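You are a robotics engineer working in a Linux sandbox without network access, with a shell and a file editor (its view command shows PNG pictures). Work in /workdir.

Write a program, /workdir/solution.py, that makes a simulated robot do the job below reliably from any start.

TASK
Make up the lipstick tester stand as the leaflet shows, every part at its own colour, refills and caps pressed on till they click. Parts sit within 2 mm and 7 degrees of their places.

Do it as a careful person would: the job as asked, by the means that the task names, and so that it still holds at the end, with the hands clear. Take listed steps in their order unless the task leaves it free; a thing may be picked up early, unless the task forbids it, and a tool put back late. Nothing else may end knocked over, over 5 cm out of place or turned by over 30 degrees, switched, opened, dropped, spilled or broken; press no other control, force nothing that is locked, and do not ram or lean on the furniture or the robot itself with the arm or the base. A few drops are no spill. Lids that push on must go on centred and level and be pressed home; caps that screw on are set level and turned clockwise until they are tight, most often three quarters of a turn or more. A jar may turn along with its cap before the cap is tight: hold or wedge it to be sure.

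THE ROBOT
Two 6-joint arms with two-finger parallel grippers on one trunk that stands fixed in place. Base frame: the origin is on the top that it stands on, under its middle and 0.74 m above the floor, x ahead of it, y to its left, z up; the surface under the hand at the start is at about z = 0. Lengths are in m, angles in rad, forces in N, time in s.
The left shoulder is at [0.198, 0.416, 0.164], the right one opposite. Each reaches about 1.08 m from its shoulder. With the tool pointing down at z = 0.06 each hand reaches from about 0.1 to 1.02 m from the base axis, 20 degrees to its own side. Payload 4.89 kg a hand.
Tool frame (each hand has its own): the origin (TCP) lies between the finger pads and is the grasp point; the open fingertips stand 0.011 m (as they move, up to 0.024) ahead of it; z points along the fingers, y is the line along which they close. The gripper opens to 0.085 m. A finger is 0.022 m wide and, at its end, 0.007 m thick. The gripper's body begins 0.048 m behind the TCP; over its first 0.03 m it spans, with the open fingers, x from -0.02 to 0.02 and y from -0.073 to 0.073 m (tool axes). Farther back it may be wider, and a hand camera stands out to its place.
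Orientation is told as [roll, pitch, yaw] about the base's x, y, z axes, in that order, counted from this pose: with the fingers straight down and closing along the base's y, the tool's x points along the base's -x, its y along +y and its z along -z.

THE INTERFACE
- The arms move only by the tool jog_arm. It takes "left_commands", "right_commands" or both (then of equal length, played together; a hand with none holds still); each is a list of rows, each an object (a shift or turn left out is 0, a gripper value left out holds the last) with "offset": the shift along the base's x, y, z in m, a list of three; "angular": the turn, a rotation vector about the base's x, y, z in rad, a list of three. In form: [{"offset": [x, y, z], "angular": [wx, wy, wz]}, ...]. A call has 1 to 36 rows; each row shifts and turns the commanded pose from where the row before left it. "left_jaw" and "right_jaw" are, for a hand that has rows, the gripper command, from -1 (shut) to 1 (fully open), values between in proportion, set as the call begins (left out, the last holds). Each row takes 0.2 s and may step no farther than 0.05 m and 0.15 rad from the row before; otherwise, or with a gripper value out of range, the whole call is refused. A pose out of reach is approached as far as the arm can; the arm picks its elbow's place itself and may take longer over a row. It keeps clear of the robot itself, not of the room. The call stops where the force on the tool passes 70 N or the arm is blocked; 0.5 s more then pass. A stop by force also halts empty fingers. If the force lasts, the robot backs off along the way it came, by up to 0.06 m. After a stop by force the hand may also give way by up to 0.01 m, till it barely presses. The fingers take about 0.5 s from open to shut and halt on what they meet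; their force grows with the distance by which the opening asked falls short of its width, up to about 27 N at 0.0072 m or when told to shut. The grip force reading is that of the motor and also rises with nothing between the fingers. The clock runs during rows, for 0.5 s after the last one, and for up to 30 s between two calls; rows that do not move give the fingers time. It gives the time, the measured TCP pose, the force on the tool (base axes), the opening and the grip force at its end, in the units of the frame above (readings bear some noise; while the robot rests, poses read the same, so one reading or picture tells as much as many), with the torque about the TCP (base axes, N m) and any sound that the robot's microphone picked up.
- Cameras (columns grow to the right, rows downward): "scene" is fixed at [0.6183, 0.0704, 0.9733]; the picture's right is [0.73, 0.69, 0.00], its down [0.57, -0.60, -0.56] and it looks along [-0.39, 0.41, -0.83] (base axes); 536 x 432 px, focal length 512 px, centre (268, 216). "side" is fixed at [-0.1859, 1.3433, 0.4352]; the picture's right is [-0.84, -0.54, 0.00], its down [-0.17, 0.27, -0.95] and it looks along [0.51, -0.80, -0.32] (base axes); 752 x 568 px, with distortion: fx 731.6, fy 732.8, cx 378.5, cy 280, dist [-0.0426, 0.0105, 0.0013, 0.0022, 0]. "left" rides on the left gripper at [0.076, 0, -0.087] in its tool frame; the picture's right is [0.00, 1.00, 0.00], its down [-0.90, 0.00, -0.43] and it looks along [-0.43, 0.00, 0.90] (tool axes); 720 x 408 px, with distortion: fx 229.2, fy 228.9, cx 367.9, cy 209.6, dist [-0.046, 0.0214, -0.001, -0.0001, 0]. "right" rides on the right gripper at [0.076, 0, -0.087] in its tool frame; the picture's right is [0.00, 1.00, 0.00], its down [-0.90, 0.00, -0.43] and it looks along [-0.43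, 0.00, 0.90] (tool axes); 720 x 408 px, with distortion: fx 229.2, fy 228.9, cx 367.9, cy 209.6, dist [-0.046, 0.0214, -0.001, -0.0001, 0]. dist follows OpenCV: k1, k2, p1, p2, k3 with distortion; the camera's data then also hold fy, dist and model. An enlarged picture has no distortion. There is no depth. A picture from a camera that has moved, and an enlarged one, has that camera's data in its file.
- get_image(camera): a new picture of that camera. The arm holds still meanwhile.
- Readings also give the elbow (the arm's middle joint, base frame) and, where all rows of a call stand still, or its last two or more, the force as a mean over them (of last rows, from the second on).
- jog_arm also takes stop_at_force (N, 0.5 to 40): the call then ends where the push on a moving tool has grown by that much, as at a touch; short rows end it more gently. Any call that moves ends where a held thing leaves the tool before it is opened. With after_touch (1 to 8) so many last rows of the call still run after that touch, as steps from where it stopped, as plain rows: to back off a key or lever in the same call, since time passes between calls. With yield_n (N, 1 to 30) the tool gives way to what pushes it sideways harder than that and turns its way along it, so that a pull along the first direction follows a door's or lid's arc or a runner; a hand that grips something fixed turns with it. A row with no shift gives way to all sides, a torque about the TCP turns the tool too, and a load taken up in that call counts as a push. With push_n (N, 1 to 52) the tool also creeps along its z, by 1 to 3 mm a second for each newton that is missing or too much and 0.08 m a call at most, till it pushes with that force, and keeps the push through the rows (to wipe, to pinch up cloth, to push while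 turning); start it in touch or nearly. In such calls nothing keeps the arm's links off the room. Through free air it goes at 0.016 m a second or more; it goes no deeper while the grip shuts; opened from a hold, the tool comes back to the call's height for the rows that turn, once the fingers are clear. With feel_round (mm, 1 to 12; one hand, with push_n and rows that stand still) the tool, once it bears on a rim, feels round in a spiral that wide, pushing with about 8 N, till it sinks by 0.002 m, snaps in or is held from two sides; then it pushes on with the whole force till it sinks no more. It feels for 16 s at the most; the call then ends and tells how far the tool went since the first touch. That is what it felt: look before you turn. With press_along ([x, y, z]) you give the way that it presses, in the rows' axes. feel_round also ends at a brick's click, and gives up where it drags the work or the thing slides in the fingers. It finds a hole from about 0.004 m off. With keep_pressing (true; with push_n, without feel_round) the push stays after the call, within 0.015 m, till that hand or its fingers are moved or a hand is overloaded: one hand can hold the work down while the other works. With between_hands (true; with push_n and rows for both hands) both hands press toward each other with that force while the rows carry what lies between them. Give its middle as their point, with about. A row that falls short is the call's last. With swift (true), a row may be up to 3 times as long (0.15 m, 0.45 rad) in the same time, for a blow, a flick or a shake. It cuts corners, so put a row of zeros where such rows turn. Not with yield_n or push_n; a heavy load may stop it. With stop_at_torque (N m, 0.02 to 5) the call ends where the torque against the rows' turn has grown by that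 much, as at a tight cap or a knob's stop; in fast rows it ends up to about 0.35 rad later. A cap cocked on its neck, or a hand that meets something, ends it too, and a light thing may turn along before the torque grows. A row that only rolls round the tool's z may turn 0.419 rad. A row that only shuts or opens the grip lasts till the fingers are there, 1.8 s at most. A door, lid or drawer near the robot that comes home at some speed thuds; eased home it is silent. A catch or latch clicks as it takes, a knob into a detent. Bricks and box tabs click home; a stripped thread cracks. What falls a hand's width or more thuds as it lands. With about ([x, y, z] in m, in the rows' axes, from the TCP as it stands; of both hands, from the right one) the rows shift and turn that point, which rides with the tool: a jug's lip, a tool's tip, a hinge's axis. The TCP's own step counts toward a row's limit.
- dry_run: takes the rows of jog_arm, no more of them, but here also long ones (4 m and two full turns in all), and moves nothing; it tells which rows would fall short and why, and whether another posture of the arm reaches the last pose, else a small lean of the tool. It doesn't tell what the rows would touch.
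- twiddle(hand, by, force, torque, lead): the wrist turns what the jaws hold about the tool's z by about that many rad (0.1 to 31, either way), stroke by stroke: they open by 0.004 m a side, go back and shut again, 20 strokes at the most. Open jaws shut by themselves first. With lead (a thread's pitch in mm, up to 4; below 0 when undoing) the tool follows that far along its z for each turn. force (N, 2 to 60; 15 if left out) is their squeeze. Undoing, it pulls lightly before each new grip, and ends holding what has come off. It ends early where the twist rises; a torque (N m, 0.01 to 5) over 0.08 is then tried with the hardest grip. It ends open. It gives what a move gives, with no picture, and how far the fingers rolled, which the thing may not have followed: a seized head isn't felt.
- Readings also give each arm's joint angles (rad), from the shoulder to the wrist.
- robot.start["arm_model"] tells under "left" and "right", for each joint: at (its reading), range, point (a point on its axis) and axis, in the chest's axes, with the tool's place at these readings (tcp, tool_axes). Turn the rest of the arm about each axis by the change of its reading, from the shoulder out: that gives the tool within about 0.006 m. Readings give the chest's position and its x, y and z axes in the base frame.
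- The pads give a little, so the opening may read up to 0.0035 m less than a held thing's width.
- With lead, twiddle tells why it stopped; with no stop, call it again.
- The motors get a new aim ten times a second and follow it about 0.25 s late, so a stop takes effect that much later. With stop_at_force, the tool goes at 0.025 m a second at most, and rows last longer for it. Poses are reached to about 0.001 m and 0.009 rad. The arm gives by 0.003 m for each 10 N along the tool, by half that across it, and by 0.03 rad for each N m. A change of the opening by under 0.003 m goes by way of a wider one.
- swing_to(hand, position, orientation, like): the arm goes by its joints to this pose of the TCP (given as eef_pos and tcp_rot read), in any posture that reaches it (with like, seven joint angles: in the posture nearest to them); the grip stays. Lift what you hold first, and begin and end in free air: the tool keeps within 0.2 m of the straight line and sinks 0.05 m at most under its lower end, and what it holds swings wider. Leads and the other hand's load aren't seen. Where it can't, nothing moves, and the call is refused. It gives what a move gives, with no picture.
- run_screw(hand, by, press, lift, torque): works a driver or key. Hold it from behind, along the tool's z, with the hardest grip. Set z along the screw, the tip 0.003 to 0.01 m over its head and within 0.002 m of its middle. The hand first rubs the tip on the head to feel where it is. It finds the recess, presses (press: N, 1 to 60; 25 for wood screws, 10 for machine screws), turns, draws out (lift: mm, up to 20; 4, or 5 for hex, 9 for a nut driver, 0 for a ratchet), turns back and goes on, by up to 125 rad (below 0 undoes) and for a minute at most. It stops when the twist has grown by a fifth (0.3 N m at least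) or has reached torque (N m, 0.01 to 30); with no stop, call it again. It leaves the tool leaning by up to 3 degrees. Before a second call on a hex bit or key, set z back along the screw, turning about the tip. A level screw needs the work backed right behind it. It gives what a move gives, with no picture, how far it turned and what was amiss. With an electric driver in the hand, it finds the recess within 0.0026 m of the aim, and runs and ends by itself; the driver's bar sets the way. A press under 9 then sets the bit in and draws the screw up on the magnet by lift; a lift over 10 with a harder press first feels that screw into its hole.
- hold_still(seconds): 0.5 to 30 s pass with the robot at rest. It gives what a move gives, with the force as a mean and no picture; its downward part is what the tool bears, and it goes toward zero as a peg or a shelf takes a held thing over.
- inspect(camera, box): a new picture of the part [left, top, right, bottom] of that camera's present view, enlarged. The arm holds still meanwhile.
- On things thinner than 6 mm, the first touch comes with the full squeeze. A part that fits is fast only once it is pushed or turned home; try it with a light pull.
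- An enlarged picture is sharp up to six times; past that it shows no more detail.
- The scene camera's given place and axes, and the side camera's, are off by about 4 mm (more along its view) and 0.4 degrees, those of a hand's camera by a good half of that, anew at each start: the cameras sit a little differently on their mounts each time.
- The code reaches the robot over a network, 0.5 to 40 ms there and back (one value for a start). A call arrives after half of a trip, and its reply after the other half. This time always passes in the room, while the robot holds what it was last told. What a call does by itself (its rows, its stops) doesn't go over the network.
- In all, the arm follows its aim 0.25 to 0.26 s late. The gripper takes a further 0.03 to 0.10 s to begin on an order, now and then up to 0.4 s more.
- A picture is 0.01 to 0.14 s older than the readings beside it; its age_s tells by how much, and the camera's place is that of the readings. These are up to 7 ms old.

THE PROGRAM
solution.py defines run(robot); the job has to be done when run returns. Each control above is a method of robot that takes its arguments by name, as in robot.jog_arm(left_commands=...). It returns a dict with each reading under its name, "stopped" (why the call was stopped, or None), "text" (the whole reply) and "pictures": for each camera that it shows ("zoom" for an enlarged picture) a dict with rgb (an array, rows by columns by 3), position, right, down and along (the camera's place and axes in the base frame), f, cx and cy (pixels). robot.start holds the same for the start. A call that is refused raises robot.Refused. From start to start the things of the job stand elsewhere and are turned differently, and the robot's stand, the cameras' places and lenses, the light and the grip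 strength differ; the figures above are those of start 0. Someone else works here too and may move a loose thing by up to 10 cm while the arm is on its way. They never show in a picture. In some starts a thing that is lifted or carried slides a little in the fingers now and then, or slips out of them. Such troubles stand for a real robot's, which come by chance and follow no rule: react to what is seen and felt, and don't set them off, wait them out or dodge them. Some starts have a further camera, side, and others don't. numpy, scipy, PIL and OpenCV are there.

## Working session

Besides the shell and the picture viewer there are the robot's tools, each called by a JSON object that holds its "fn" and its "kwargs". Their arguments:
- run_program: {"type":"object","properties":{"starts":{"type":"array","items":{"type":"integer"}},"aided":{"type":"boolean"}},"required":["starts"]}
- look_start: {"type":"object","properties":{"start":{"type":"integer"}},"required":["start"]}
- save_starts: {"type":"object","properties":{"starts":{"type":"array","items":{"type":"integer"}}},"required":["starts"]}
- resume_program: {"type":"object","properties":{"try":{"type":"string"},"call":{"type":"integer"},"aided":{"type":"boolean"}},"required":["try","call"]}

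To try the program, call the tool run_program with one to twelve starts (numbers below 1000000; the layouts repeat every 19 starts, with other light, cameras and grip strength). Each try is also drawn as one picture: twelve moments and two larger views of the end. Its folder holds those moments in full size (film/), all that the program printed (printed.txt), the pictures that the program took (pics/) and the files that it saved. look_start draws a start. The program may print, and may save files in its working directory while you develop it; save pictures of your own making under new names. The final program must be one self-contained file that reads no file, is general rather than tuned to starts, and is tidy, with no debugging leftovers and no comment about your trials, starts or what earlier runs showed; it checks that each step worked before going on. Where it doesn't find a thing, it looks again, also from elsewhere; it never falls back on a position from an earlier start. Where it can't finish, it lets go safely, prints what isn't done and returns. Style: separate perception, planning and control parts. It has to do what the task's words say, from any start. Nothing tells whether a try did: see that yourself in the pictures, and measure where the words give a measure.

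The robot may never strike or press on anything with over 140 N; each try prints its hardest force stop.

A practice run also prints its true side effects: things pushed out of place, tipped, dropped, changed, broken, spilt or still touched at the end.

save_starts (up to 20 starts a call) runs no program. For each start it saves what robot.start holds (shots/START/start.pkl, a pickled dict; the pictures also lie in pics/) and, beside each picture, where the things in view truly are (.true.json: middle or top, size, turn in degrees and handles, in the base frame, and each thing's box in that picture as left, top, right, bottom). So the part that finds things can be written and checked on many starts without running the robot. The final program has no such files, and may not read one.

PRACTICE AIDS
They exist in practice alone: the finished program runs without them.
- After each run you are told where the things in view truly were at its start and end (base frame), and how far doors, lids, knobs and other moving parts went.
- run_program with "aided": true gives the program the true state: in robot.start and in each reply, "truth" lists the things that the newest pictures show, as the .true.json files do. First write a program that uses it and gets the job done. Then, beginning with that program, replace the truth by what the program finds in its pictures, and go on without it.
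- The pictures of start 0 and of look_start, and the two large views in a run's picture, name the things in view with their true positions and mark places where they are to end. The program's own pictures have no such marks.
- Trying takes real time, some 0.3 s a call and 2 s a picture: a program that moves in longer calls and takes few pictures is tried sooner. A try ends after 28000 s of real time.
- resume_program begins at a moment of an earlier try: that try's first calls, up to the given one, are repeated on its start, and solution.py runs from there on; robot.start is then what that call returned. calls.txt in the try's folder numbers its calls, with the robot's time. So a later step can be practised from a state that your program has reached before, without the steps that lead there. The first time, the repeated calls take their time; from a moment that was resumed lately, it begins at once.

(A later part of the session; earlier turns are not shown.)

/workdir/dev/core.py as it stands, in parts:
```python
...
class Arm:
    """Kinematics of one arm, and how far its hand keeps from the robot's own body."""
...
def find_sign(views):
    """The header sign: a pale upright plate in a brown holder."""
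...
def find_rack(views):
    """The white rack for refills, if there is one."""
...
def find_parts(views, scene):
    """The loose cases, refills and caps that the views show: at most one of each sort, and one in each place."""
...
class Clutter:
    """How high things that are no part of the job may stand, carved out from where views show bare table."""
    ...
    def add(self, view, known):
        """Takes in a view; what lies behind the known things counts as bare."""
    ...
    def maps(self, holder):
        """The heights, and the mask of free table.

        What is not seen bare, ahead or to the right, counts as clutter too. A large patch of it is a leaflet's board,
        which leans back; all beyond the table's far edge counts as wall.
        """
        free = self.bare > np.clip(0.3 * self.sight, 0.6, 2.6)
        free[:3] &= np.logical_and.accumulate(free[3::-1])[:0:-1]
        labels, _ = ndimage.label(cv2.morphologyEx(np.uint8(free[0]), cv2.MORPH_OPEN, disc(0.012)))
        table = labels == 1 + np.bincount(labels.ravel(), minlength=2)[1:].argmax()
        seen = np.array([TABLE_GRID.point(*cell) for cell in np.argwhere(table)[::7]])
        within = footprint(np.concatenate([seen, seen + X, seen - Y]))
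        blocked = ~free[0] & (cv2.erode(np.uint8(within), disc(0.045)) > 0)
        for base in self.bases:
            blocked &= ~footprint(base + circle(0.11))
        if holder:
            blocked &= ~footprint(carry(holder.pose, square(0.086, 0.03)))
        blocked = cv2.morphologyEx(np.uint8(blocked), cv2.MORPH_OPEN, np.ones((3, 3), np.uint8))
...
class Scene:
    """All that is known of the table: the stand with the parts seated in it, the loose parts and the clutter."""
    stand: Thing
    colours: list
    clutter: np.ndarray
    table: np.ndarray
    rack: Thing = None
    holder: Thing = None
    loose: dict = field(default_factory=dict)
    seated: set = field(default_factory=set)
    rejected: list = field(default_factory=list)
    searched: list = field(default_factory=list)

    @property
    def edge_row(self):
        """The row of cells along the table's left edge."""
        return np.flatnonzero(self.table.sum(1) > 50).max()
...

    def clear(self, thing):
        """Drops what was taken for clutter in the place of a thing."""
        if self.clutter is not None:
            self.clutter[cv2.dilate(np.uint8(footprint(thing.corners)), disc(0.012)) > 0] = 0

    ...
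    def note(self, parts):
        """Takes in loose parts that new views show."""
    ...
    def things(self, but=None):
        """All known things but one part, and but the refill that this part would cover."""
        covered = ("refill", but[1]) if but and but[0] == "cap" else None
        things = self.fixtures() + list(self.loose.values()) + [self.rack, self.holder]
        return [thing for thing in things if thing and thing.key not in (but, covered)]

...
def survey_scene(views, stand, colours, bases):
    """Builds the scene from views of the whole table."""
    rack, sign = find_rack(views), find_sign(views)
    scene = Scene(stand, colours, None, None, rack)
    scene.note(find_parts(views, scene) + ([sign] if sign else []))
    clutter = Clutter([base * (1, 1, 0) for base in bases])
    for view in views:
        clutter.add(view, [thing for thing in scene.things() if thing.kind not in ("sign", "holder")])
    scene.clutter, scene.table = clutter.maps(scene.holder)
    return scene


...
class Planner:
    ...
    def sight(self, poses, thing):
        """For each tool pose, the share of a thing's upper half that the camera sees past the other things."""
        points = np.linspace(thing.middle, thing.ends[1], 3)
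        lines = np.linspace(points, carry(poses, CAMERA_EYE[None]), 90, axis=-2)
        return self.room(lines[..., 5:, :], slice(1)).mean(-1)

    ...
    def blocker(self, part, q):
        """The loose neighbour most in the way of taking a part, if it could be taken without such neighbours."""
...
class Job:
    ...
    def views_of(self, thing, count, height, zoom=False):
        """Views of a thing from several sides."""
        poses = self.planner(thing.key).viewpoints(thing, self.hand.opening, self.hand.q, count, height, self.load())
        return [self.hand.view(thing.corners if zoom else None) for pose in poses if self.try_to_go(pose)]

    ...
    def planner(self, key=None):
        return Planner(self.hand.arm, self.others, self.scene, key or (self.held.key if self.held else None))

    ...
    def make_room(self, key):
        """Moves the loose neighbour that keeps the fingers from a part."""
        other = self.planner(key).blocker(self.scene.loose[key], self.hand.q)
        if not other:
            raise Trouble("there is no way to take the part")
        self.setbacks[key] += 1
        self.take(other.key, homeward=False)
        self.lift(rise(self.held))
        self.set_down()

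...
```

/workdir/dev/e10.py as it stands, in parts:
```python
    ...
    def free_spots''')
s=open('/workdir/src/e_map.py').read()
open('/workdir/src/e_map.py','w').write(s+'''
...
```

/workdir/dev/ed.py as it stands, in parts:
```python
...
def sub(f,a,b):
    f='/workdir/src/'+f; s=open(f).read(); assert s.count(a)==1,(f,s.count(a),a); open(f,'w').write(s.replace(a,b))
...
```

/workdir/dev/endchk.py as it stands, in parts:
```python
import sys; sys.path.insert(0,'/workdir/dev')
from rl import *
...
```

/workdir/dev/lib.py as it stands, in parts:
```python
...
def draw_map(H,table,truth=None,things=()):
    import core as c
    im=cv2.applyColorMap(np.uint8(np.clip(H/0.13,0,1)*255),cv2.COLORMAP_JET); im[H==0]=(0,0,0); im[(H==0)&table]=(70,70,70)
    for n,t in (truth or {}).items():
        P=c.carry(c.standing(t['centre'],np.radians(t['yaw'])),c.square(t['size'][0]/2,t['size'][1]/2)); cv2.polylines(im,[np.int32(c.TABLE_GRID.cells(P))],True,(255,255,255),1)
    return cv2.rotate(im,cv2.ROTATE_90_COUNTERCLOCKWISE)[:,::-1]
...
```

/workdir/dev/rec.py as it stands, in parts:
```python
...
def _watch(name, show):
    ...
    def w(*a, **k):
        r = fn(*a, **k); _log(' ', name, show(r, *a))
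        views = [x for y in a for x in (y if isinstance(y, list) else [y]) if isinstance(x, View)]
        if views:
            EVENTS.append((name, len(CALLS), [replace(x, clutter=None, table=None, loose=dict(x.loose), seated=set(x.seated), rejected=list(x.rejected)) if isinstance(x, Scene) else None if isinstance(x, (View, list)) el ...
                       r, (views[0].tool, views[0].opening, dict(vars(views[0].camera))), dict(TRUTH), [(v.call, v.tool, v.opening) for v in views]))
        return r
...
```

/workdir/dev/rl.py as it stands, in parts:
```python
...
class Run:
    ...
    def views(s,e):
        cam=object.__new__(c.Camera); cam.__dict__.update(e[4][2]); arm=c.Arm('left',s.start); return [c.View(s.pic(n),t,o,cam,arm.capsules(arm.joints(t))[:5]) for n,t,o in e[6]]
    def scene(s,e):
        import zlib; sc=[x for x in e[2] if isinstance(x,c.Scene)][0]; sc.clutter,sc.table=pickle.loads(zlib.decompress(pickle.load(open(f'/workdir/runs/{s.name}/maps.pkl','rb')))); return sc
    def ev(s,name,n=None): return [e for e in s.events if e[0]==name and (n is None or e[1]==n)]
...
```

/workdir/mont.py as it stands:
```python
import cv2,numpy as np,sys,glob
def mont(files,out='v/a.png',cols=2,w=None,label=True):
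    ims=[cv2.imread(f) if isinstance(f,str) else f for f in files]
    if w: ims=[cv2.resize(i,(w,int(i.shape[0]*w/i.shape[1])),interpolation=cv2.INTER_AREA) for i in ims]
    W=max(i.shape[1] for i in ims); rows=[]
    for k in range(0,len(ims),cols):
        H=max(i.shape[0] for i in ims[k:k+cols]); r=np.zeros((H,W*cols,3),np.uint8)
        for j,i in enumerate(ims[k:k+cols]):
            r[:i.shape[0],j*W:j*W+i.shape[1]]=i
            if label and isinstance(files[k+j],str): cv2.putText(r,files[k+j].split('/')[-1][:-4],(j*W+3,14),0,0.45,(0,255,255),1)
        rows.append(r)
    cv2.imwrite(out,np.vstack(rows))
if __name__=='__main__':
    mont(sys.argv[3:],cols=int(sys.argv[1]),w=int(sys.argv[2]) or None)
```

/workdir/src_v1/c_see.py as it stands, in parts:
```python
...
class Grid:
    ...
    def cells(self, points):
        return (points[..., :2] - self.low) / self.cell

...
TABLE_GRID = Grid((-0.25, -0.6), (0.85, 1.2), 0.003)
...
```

```bash
cd /workdir; cat > dev/q3.py <<'E'
from rl import *
from lib import draw_map
R=Run('033_start171'); E=R.ev('find_parts'); print([(e[1],len(e[6])) for e in E])
e=E[0]; V=R.views(e); sc=R.scene(e); sc.note(e[3])
arm=c.Arm('left',R.start); ra=c.Arm('right',R.start)
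cl=c.Clutter([arm.base*(1,1,0),ra.base*(1,1,0)])
for v in V: cl.add(v,[t for t in sc.things() if t.kind not in('sign','holder')])
for y in (0.17,0.2,0.23,0.245):
    print(y,[ (round(x,3),round(float(cl.sight[0][tuple(np.int32(c.TABLE_GRID.cells(np.array([[x,y,0]]))[0][::-1]))]),1),round(float(cl.bare[0][tuple(np.int32(c.TABLE_GRID.cells(np.array([[x,y,0]]))[0][::-1]))]),1)) for x in (-0.03,-0.01,0,0.01,0.03)])
f=lambda a:cv2.rotate(cv2.applyColorMap(np.uint8(np.clip(a/5,0,1)*255),cv2.COLORMAP_JET),cv2.ROTATE_90_COUNTERCLOCKWISE)[:,::-1]
cv2.imwrite('/workdir/v/a.png',np.hstack([f(cl.sight[0]),f(cl.bare[0])]))
E
cd dev; OMP_NUM_THREADS=1 python3 q3.py; sed -n 200,361p ../src/c_see.py
```

```text
[(31, 15), (46, 3), (116, 3), (197, 4), (205, 4), (233, 4), (241, 4), (249, 4), (257, 4), (265, 4), (273, 4)]
0.17 [(-0.03, 8.0, 4.0), (-0.01, 9.0, 5.7), (0, 9.0, 6.0), (0.01, 9.0, 6.0), (0.03, 10.0, 7.0)]
0.2 [(-0.03, 9.0, 5.0), (-0.01, 9.0, 5.0), (0, 9.0, 5.2), (0.01, 10.0, 5.8), (0.03, 11.0, 8.0)]
0.23 [(-0.03, 10.0, 6.0), (-0.01, 10.0, 6.9), (0, 11.0, 6.5), (0.01, 11.0, 6.0), (0.03, 13.0, 9.6)]
0.245 [(-0.03, 10.0, 6.0), (-0.01, 11.0, 7.0), (0, 13.0, 7.0), (0.01, 13.0, 8.0), (0.03, 13.0, 11.4)]

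    def likeness(self, thing, whole=True):
        """About 1 where the picture shows just this thing (or its painted end) at this pose, else 0 or less."""
        cover = self.draw(thing.kind, thing.pose, 0)
        seen = dict(self.seen, clear=1 - np.maximum(self.table, sum(self.seen.values())))
        end = SHAPES[thing.kind][-1]
        filled = {paint: (c * seen[paint]).sum() / ((c * np.maximum(self.open, seen[paint])).sum() + 3) for paint, c in cover.items()}
        rim = band(self.outside(carry(thing.pose, end.points)) / self.scale, 0.0015, 0.005, 0.0005)
        spill = (rim * seen[end.side]).sum() / (rim.sum() + 3)
        return (0.3 * filled[end.side] + 0.7 * min(filled.values()) if whole else filled[end.side]) - spill

    def table_round(self, thing):
        """The share of bare table in the band round the thing's outline."""
        rim = self.outside(thing.corners) > 0.002 * self.scale
        return (rim * self.table).sum() / (rim.sum() + 3)


def nudged(thing, change):
    """The thing's pose after a shift and a turn about its middle (six numbers)."""
    spin = cv2.Rodrigues(change[3:])[0]
    return frame(thing.middle + change[:3] + spin @ (origin(thing.pose) - thing.middle), spin @ axes(thing.pose))


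def freedoms(thing, names):
    """Moves of about a millimetre: along x, y and z, round the upright (w), the two tilts (t) and the spin (s)."""
    arm = 0.07 if thing.kind in ("sign", "stand", "rack") else 0.025
    moves = {"x": [np.r_[X, 0 * X]], "y": [np.r_[Y, 0 * X]], "z": [np.r_[Z, 0 * X]],
             "w": [np.r_[0 * X, Z / arm]], "t": [np.r_[0 * X, thing.pose[:3, k] / arm] for k in (0, 1)],
             "s": [np.r_[0 * X, thing.pose[:3, 2] / (arm / 2)]]}
    return 0.001 * np.array([move for name in names for move in moves[name]])


def fit_shape(thing, views, free, blurs=(0.004, 0.002, 0.001, 0.0, 0.0)):
    """Moves a thing until its drawn shape covers what the views show; also scores the match."""
    windows = [Window(view, thing) for view in views]
    for blur in blurs:
        moves = freedoms(thing, free) if isinstance(free, str) else free
        errors = np.array([np.concatenate([w.mismatch(thing.kind, nudged(thing, move), blur) for w in windows])
                           for move in [0 * moves[0], *(0.3 * moves)]])
        slope = (errors[1:] - errors[0]) / 0.3
        normal = slope @ slope.T
        damping = (0.01 * np.trace(normal) / len(moves) + 1e-6) * np.eye(len(moves))
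        step = -np.linalg.solve(normal + damping, slope @ errors[0])
        thing = replace(thing, pose=nudged(thing, np.clip(1.3 * step, -4, 4) @ moves))
    scores = sorted((w.likeness(thing) for w in windows), reverse=True)
    return replace(thing, score=float(np.mean(scores[:max(2, len(scores) - 2)])))


def colour_spots(views, colour):
    """Points in the room at which patches of one colour from several views meet, each with those views."""
    owner = np.concatenate([np.full(len(v.patches(colour)), k) for k, v in enumerate(views)])
    rays = np.concatenate([v.rays(v.patches(colour)) for v in views])
    eyes = np.array([v.eye for v in views])[owner]
    a, b = np.triu_indices(len(rays), 1)
    cross = np.cross(rays[a], rays[b])
    reach = dot(np.cross(eyes[b] - eyes[a], rays[b]), cross) / np.maximum(dot(cross, cross), 1e-9)
    points = eyes[a] + reach[:, None] * rays[a]
    apart = abs(dot(eyes[b] - eyes[a], unit(cross)))
    good = (norm(cross) > 0.2) & (apart < 0.007) & (reach > 0.08) & (abs(points[:, 2] - 0.05) < 0.055)
    points, pairs = points[good], np.c_[a, b][good]
    votes = np.clip(1.5 - norm(np.cross(points[:, None] - eyes, rays)) / 0.007, 0, 1)
    unused, spots = np.ones(len(rays), bool), []
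    while unused[pairs].all(1).any():
        best = np.argmax((votes @ unused) * unused[pairs].all(1))
        used = np.union1d(np.flatnonzero((votes[best] > 0.3) & unused), pairs[best])
        across = np.eye(3) - rays[used, :, None] * rays[used, None, :]
        point = np.linalg.solve(across.sum(0), np.einsum("nij,nj->i", across, eyes[used]))
        spots.append((point, sorted({views[k] for k in owner[used]}, key=lambda v: norm(v.eye - point))))
        unused[used] = False
    return spots


def best_views(views, point, count=5):
    """The nearest views that have a free sight of a point."""
    return sorted((v for v in views if v.shows(point)), key=lambda v: -v.scale(point))[:count]


def swatch_middles(pose):
    return carry(pose, np.array([(slot_x(k), SWATCH_Y, STAND_TOP) for k in range(4)]))


def stand_likeness(poses, views, colours=None):
    """How well the views show the stand, with its row of swatches on a dark top, at each of these poses."""
    inner = np.array([square(0.008, 0.004, slot_x(k), SWATCH_Y) + STAND_TOP * Z for k in range(4)])
    gaps = np.array([(slot_x(k - 0.5), SWATCH_Y, STAND_TOP) for k in range(5)])
    top = np.array([(x, y, STAND_TOP) for x in np.linspace(-0.09, 0.09, 5) for y in (-0.01, 0.015, 0.044)])
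    scores = []
    for view in views:
        swatches = np.mean([view.sample(colours[k] if colours else "any", carry(poses, inner[k])).mean(-1) for k in range(4)], 0)
        wrong = view.sample("any", carry(poses, gaps)).mean(-1) + view.sample("table", carry(poses, top)).mean(-1)
        scores.append(swatches - wrong)
    return np.sort(scores, 0)[-4:].mean(0)


def find_stand(views, colours=None):
    """The stand, and the colours of its swatches from one end to the other."""
    poses = []
    for view in views:
        marks = [(colour, point) for colour in COLOURS for point in view.on_level(view.patches(colour), STAND_TOP)]
        for (colour, a), (other, b) in itertools.permutations(marks, 2):
            steps = int(round(norm(b - a) / PITCH))
            if colour != other and 1 <= steps <= 3 and abs(norm(b - a) - steps * PITCH) < 0.004:
                for first in range(4 - steps):
                    if not colours or (colours[first], colours[first + steps]) == (colour, other):
                        poses.append(standing(a, bearing(b - a)) @ frame((-slot_x(first), -SWATCH_Y, -STAND_TOP)))
    if not poses:
        return None, colours
    scores = stand_likeness(np.array(poses), views, colours)
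    stand = Thing("stand", "", poses[scores.argmax()], scores.max())
    shares = np.array([sum(v.sample(colour, swatch_middles(stand.pose)) for v in views) for colour in COLOURS])
    order = max(itertools.permutations(range(4)), key=lambda p: shares[p, range(4)].sum())
    return (stand if stand.score > 0.35 else None), colours or [COLOURS[k] for k in order]


class Grid:
    """Square cells over a part of the table."""

    def __init__(self, low, high, cell):
        self.low, self.cell = np.array(low[:2], float), cell
        self.shape = tuple(int(n) for n in np.ceil((np.array(high[:2]) - self.low) / cell))[::-1]

    def cells(self, points):
        return (points[..., :2] - self.low) / self.cell

    def point(self, row, column):
        return np.r_[self.low + self.cell * np.array([column, row]), 0]

    def warp(self, view, image, height):
        """A view's map as it lies on the level plane at this height."""
        plane = view.matrix @ np.c_[self.cell * X, self.cell * Y, np.r_[self.low, height] - view.eye]
        warped = cv2.warpPerspective(image, plane, self.shape[::-1], flags=cv2.INTER_LINEAR | cv2.WARP_INVERSE_MAP)
        depth = plane[2, 0] * np.arange(self.shape[1]) + plane[2, 1] * np.arange(self.shape[0])[:, None] + plane[2, 2]
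        return warped * (depth > 0.03)


TABLE_GRID = Grid((-0.25, -0.6), (0.85, 1.2), 0.003)


def find_sign(views):
    """The header sign: a pale upright plate in a brown holder."""
    brown = np.sort([TABLE_GRID.warp(v, v["brown"], 0.012) for v in views], 0)[-3:].mean(0)
    smooth = cv2.GaussianBlur(np.float32(brown), (0, 0), 7)
    peaks = np.argwhere((smooth == ndimage.maximum_filter(smooth, 25)) & (smooth > 0.1))
    plate = np.array([(x, 0, z) for x in np.linspace(-0.064, 0.064, 5) for z in (0.03, 0.06, 0.092)])
    ledge = np.array([(x, y, 0.012) for x in np.linspace(-0.068, 0.068, 5) for y in (-0.012, 0.012)])
    signs = []
    for peak in sorted(peaks, key=lambda p: -smooth[tuple(p)])[:6]:
        centre = TABLE_GRID.point(*peak)
        near = best_views(views, centre + 0.05 * Z, 6)
        if len(near) < 2:
            continue
        yaw, far, aside = combinations(np.radians(np.arange(0, 180, 4)), np.linspace(-0.05, 0.05, 11),
                                       np.linspace(-0.016, 0.016, 9))
        feet = centre + SIGN_FOOT * Z + far[:, None] * heading(yaw) + aside[:, None] * heading(yaw + np.pi / 2)
        poses = standing(feet, yaw)
        plates = carry(poses, plate)
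        pale = np.mean([(v.sample("pale", plates) - v.sample("table", plates)).mean(1) for v in near], 0)
        held = np.mean([v.sample("brown", carry(poses, ledge)).mean(1) for v in near], 0)
        best = np.argmax(pale + 2 * held)
        sign = fit_shape(Thing("sign", "", poses[best]), near, "xyw")
        signs.append(replace(sign, score=min(sign.score, 2 * held[best])))
    return max((sign for sign in signs if sign.score > 0.15), key=lambda sign: sign.score, default=None)
```

View /workdir/v/a.png

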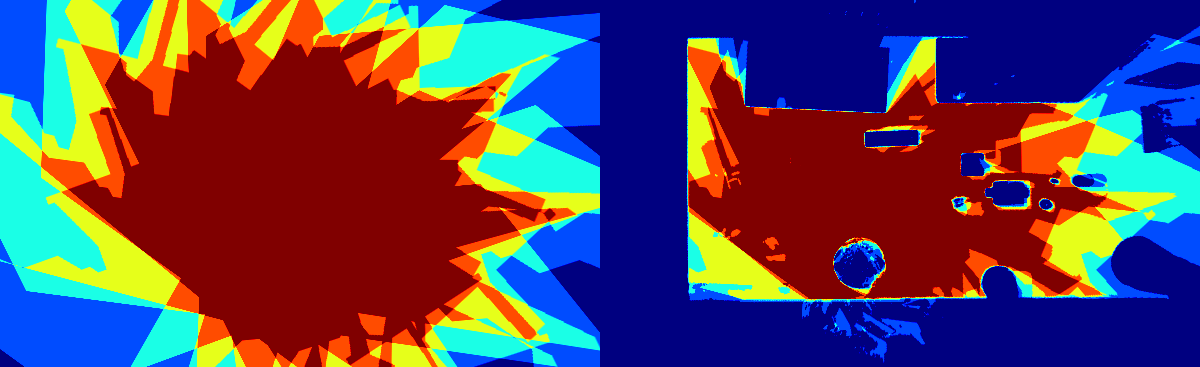

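```bash
cd /workdir; cat > /tmp/e1.py <<'E'
import sys; sys.path.insert(0,'/workdir/dev')
from ed import sub, block
sub('e_map.py','''        What is not seen bare, ahead or to the right, counts as clutter too. A large patch of it is a leaflet's board,
        which leans back; all beyond the table's far edge counts as wall.
        """
        free = self.bare > np.clip(0.3 * self.sight, 0.6, 2.6)
        free[:3] &= np.logical_and.accumulate(free[3::-1])[:0:-1]
''','''        What is not seen bare, ahead or to the right, counts as clutter too. A large patch of it is a leaflet's board,
        which leans back; all beyond the table's far edge counts as wall. A low level is free only under free ones,
        except behind the arms, where the lines of sight through higher levels pass the table's edge.
        """
        free, ahead = self.bare > np.clip(0.3 * self.sight, 0.6, 2.6), int(TABLE_GRID.cells(self.bases[0])[0])
        free[:3, :, ahead:] &= np.logical_and.accumulate(free[3::-1, :, ahead:])[:0:-1]
''')
sub('e_map.py','''    colours: list
    clutter: np.ndarray
    table: np.ndarray
    rack: Thing = None
''','''    colours: list
    carving: Clutter
    rack: Thing = None
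    clutter: np.ndarray = None
    table: np.ndarray = None
''')
sub('e_map.py','''    def clear(self, thing):
''','''    def carve(self, views):
        """Takes views into the map of the clutter; later ones can only lower it."""
        for view in views:
            self.carving.add(view, [thing for thing in self.things() if thing.kind not in ("sign", "holder")])
        heights, table = self.carving.maps(self.holder)
        if self.clutter is None:
            self.clutter, self.table = heights, table
        self.clutter = np.minimum(self.clutter, heights)

    def clear(self, thing):
''')
sub('e_map.py','''    rack, sign = find_rack(views), find_sign(views)
    scene = Scene(stand, colours, None, None, rack)
    scene.note(find_parts(views, scene) + ([sign] if sign else []))
    clutter = Clutter([base * (1, 1, 0) for base in bases])
    for view in views:
        clutter.add(view, [thing for thing in scene.things() if thing.kind not in ("sign", "holder")])
    scene.clutter, scene.table = clutter.maps(scene.holder)
    return scene
''','''    scene, sign = Scene(stand, colours, Clutter([base * (1, 1, 0) for base in bases]), find_rack(views)), find_sign(views)
    scene.note(find_parts(views, scene) + ([sign] if sign else []))
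    scene.carve(views)
    return scene
''')
sub('h_job.py','''        """Moves the loose neighbour that keeps the fingers from a part."""
        other = self.planner(key).blocker(self.scene.loose[key], self.hand.q)
        if not other:
            raise''','''        """Moves the loose neighbour that keeps the fingers from a part; with none, looks closer at the clutter."""
        other = self.planner(key).blocker(self.scene.loose[key], self.hand.q)
        if not other:
            self.scene.carve(self.views_of(self.scene.loose[key], 4, 0.2))
            raise''')
E
cat dev/ed.py; python3 /tmp/e1.py; sed -i 's/replace(x, clutter=None, table=None,/replace(x, carving=None, clutter=None, table=None,/' dev/rec.py; grep -n "Scene(" dev/*.py src/*.py | grep -v "core.py\|final_v1" | head -20; sh build.sh rec; cat dev/an.py dev/endchk.py dev/chaos.py
```

```text
import re
def sub(f,a,b):
    f='/workdir/src/'+f; s=open(f).read(); assert s.count(a)==1,(f,s.count(a),a); open(f,'w').write(s.replace(a,b))
def block(f,start,end,new):
    """Replaces from the text `start` up to (not including) the text `end` (None: end of file)."""
    f='/workdir/src/'+f; s=open(f).read(); assert s.count(start)==1,(f,s.count(start),start); i=s.index(start); j=len(s) if end is None else s.index(end,i+1)
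    open(f,'w').write(s[:i]+new+s[j:])
dev/e1.py:10:sub('e_map.py','Scene(stand, colours, None, None, views, rack)','Scene(stand, colours, None, None, rack)')
dev/lib.py:31:    rack=c.find_rack(V); return D,cam,V,stand,cols,c.find_parts(V,c.Scene(stand,cols,None,None,rack)),c.find_sign(V)
dev/mkscenes.py:8:    holder=Thing('holder','',shifted(sign.pose,-SIGN_FOOT*Z)); sc=Scene(stand,cols,*C.maps(holder),rack,holder)
src/e_map.py:177:    scene, sign = Scene(stand, colours, Clutter([base * (1, 1, 0) for base in bases]), find_rack(views)), find_sign(views)
import re,sys,glob,numpy as np
# an.py RUNPREFIX : anomalies in the logs
for f in sorted(glob.glob(f'/workdir/runs/{sys.argv[1]}*/log.txt')):
    name=f.split('/')[-2][-3:]; done=set(); out=[]
    for l in open(f):
        l=re.sub(r' +',' ',l.strip()); l=re.sub(r' \d+s ',' ',l,count=1)
        m=re.search(r'^#\d+ (see_\w+|locate_stand).* s(\d\.\d+) d\((.*?)\) a\((.*?)\) err \((.*?)\) tilt (\d+)/(\d+)',l)
        if m:
            e=np.array(m.group(5).split(),float); t=abs(int(m.group(6))-int(m.group(7)))
            lim=3.5 if 'see_gripped sign' in l or 'stand' in m.group(1) or 'see_held sign' in l else 2.2
            if abs(e[:2]).max()>lim or abs(e[2])>3 or t>3: out.append(re.sub(r' a\(.*?\)','',l))
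        elif re.search('TROUBLE|FAULT|set_down|make_room|slide_sign|search|find_stand_again',l) or re.search(r'see_seated [23] None|see_(held|gripped|loose|stand) None',l): out.append(l[:110])
        elif 'bring_home' in l:
            k=l.split('bring_home')[1]
            if k in done: out.append(l.replace('bring_home','again'))
            done.add(k)
    if out: print(name,' | '.join(out)[:int(sys.argv[2]) if len(sys.argv)>2 else 900])
import sys; sys.path.insert(0,'/workdir/dev')
from rl import *
for d in sorted(glob.glob('/workdir/runs/'+sys.argv[1]+'_*')):
    R=Run(d.split('/')[-1]); T={}
    for _,_,r in R.calls:
        for t in r.get('truth') or []: T[t['name']]=t
    S=T['black tester stand']; P=c.standing(np.array(S['centre'])*(1,1,0),np.radians(S['yaw'])); inv=np.linalg.inv(P)
    worst=0; o=[]
    for kind,z in (('case',.030),('refill',.059),('cap',.074)):
        for k,col in enumerate(c.COLOURS):
            t=T[tname(c.Thing(kind,col,None))]; p=c.carry(inv,np.array([t['centre']]))[0]; e=1e3*np.linalg.norm(p-(c.slot_x(k),c.WELL_Y,z))
            worst=max(worst,e)
            if t['tilt']>2: o.append((t['name'],t['tilt']))
    t=T['cream header sign']; p=c.carry(inv,np.array([t['centre']]))[0]
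    print(d[-3:],'worst %.1f'%worst,'sign',(1e3*(p-(0,c.SLOT_Y,.062))).round(1),'tilt',t['tilt'],'clicks',sum('snap' in str(r.get('heard')) for _,_,r in R.calls),o)

# ---- practice only: drops on purpose
_P, _KINDS = 0.55, ('case', 'refill', 'cap')
_rng = np.random.default_rng(); _drops = Counter()
_go = Job.try_to_go
def _chaos_go(self, goal):
    if self.held and self.held.kind in _KINDS and _drops[self.held.key] < 2 and self.__dict__.get('_last') is not self.held:
        self._last = self.held
        legs = self.planner().route(self.hand.aim, goal, self.hand.opening, self.load())
        if legs and _rng.random() < _P:
            _drops[self.held.key] += 1; rows = []
            for k, leg in enumerate(legs): rows += self.hand.rows_along(leg, FAST if k == 1 else GENTLE) + [{}]
            n = int(_rng.integers(3, len(rows) + 1)); self.hand.play(rows[:n])
            self.hand.play((rows[n:] + [{}, {}])[:2], left_jaw=float(2 * (self.hand.opening + 0.012) / FULL_OPENING - 1)); self.hand.set_opening(0); self.hand.aim = self.hand.pose
            _log('DROP', self.held.name, n, len(rows), _f(self.carried.middle, 1, 3)); self.check_grip()
    return _go(self, goal)
Job.try_to_go = _chaos_go
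```

```bash
cd /workdir; sed -i 's/c.Scene(stand,cols,None,None,rack)/c.Scene(stand,cols,None,rack)/' dev/lib.py; cat > dev/q4.py <<'E'
from rl import *
from lib import draw_map
import zlib
ims=[]
for name in sys.argv[1:]:
    R=Run(name); E=[e for e in R.ev('find_parts') if len(e[6])>10 and e[1]<45]; e=E[-1]; V=R.views(e); old=R.scene(e)
    arm=c.Arm('left',R.start); ra=c.Arm('right',R.start)
    sc=c.Scene(old.stand,old.colours,c.Clutter([arm.base*(1,1,0),ra.base*(1,1,0)]),old.rack); sg=[x for x in R.ev('find_sign') if x[1]==e[1]][-1][3]
    sc.note(e[3]+([sg] if sg else [])); sc.carve(V)
    d=sc.clutter-old.clutter
    print(name,'edge',old.edge_row,sc.edge_row,'lower',(d<-0.02).sum(),'higher',(d>0.02).sum(), 'table',old.table.sum(),sc.table.sum(),flush=True)
    im=draw_map(sc.clutter,sc.table).copy(); dd=cv2.rotate(np.float32(d),cv2.ROTATE_90_COUNTERCLOCKWISE)[:,::-1]; im[dd<-0.02]=(0,255,0); im[dd>0.02]=(255,0,255)
    ims.append(cv2.resize(im[20:330,60:],None,fx=.6,fy=.6,interpolation=cv2.INTER_AREA))
while len(ims)%5: ims.append(0*ims[0])
cv2.imwrite('/workdir/v/a.png',np.vstack([np.hstack(ims[i:i+5]) for i in range(0,len(ims),5)]))
E
cd dev; OMP_NUM_THREADS=1 python3 q4.py $(cd ../runs; ls -d 032_start16[3-9] 033_*)
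```

```text
032_start163 edge 525 526 lower 881 higher 2307 table 84538 88071
032_start164 edge 526 526 lower 4173 higher 449 table 85347 92216
032_start165 edge 525 526 lower 979 higher 1635 table 82026 86216
032_start166 edge 526 526 lower 1700 higher 473 table 85586 89854
032_start167 edge 525 525 lower 1313 higher 2296 table 78180 82452
032_start168 edge 526 526 lower 3888 higher 627 table 83950 90604
032_start169 edge 511 511 lower 903 higher 776 table 83981 87859
033_start170 edge 526 526 lower 2201 higher 930 table 84969 88502
033_start171 edge 511 511 lower 949 higher 379 table 83750 87522
033_start172 edge 365 365 lower 718 higher 871 table 60300 63593
033_start173 edge 511 511 lower 848 higher 2562 table 84837 88185
033_start174 edge 525 525 lower 856 higher 2189 table 85371 90048
033_start175 edge 526 526 lower 6700 higher 647 table 86459 92595
033_start176 edge 366 366 lower 341 higher 1145 table 59132 61430
033_start177 edge 526 526 lower 1521 higher 757 table 86207 91484
033_start178 edge 525 525 lower 2394 higher 776 table 86274 90243
033_start179 edge 511 511 lower 1704 higher 631 table 84237 88209
033_start180 edge 526 526 lower 2679 higher 2335 table 83305 86990
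033_start181 edge 525 526 lower 4601 higher 938 table 82989 87258
```

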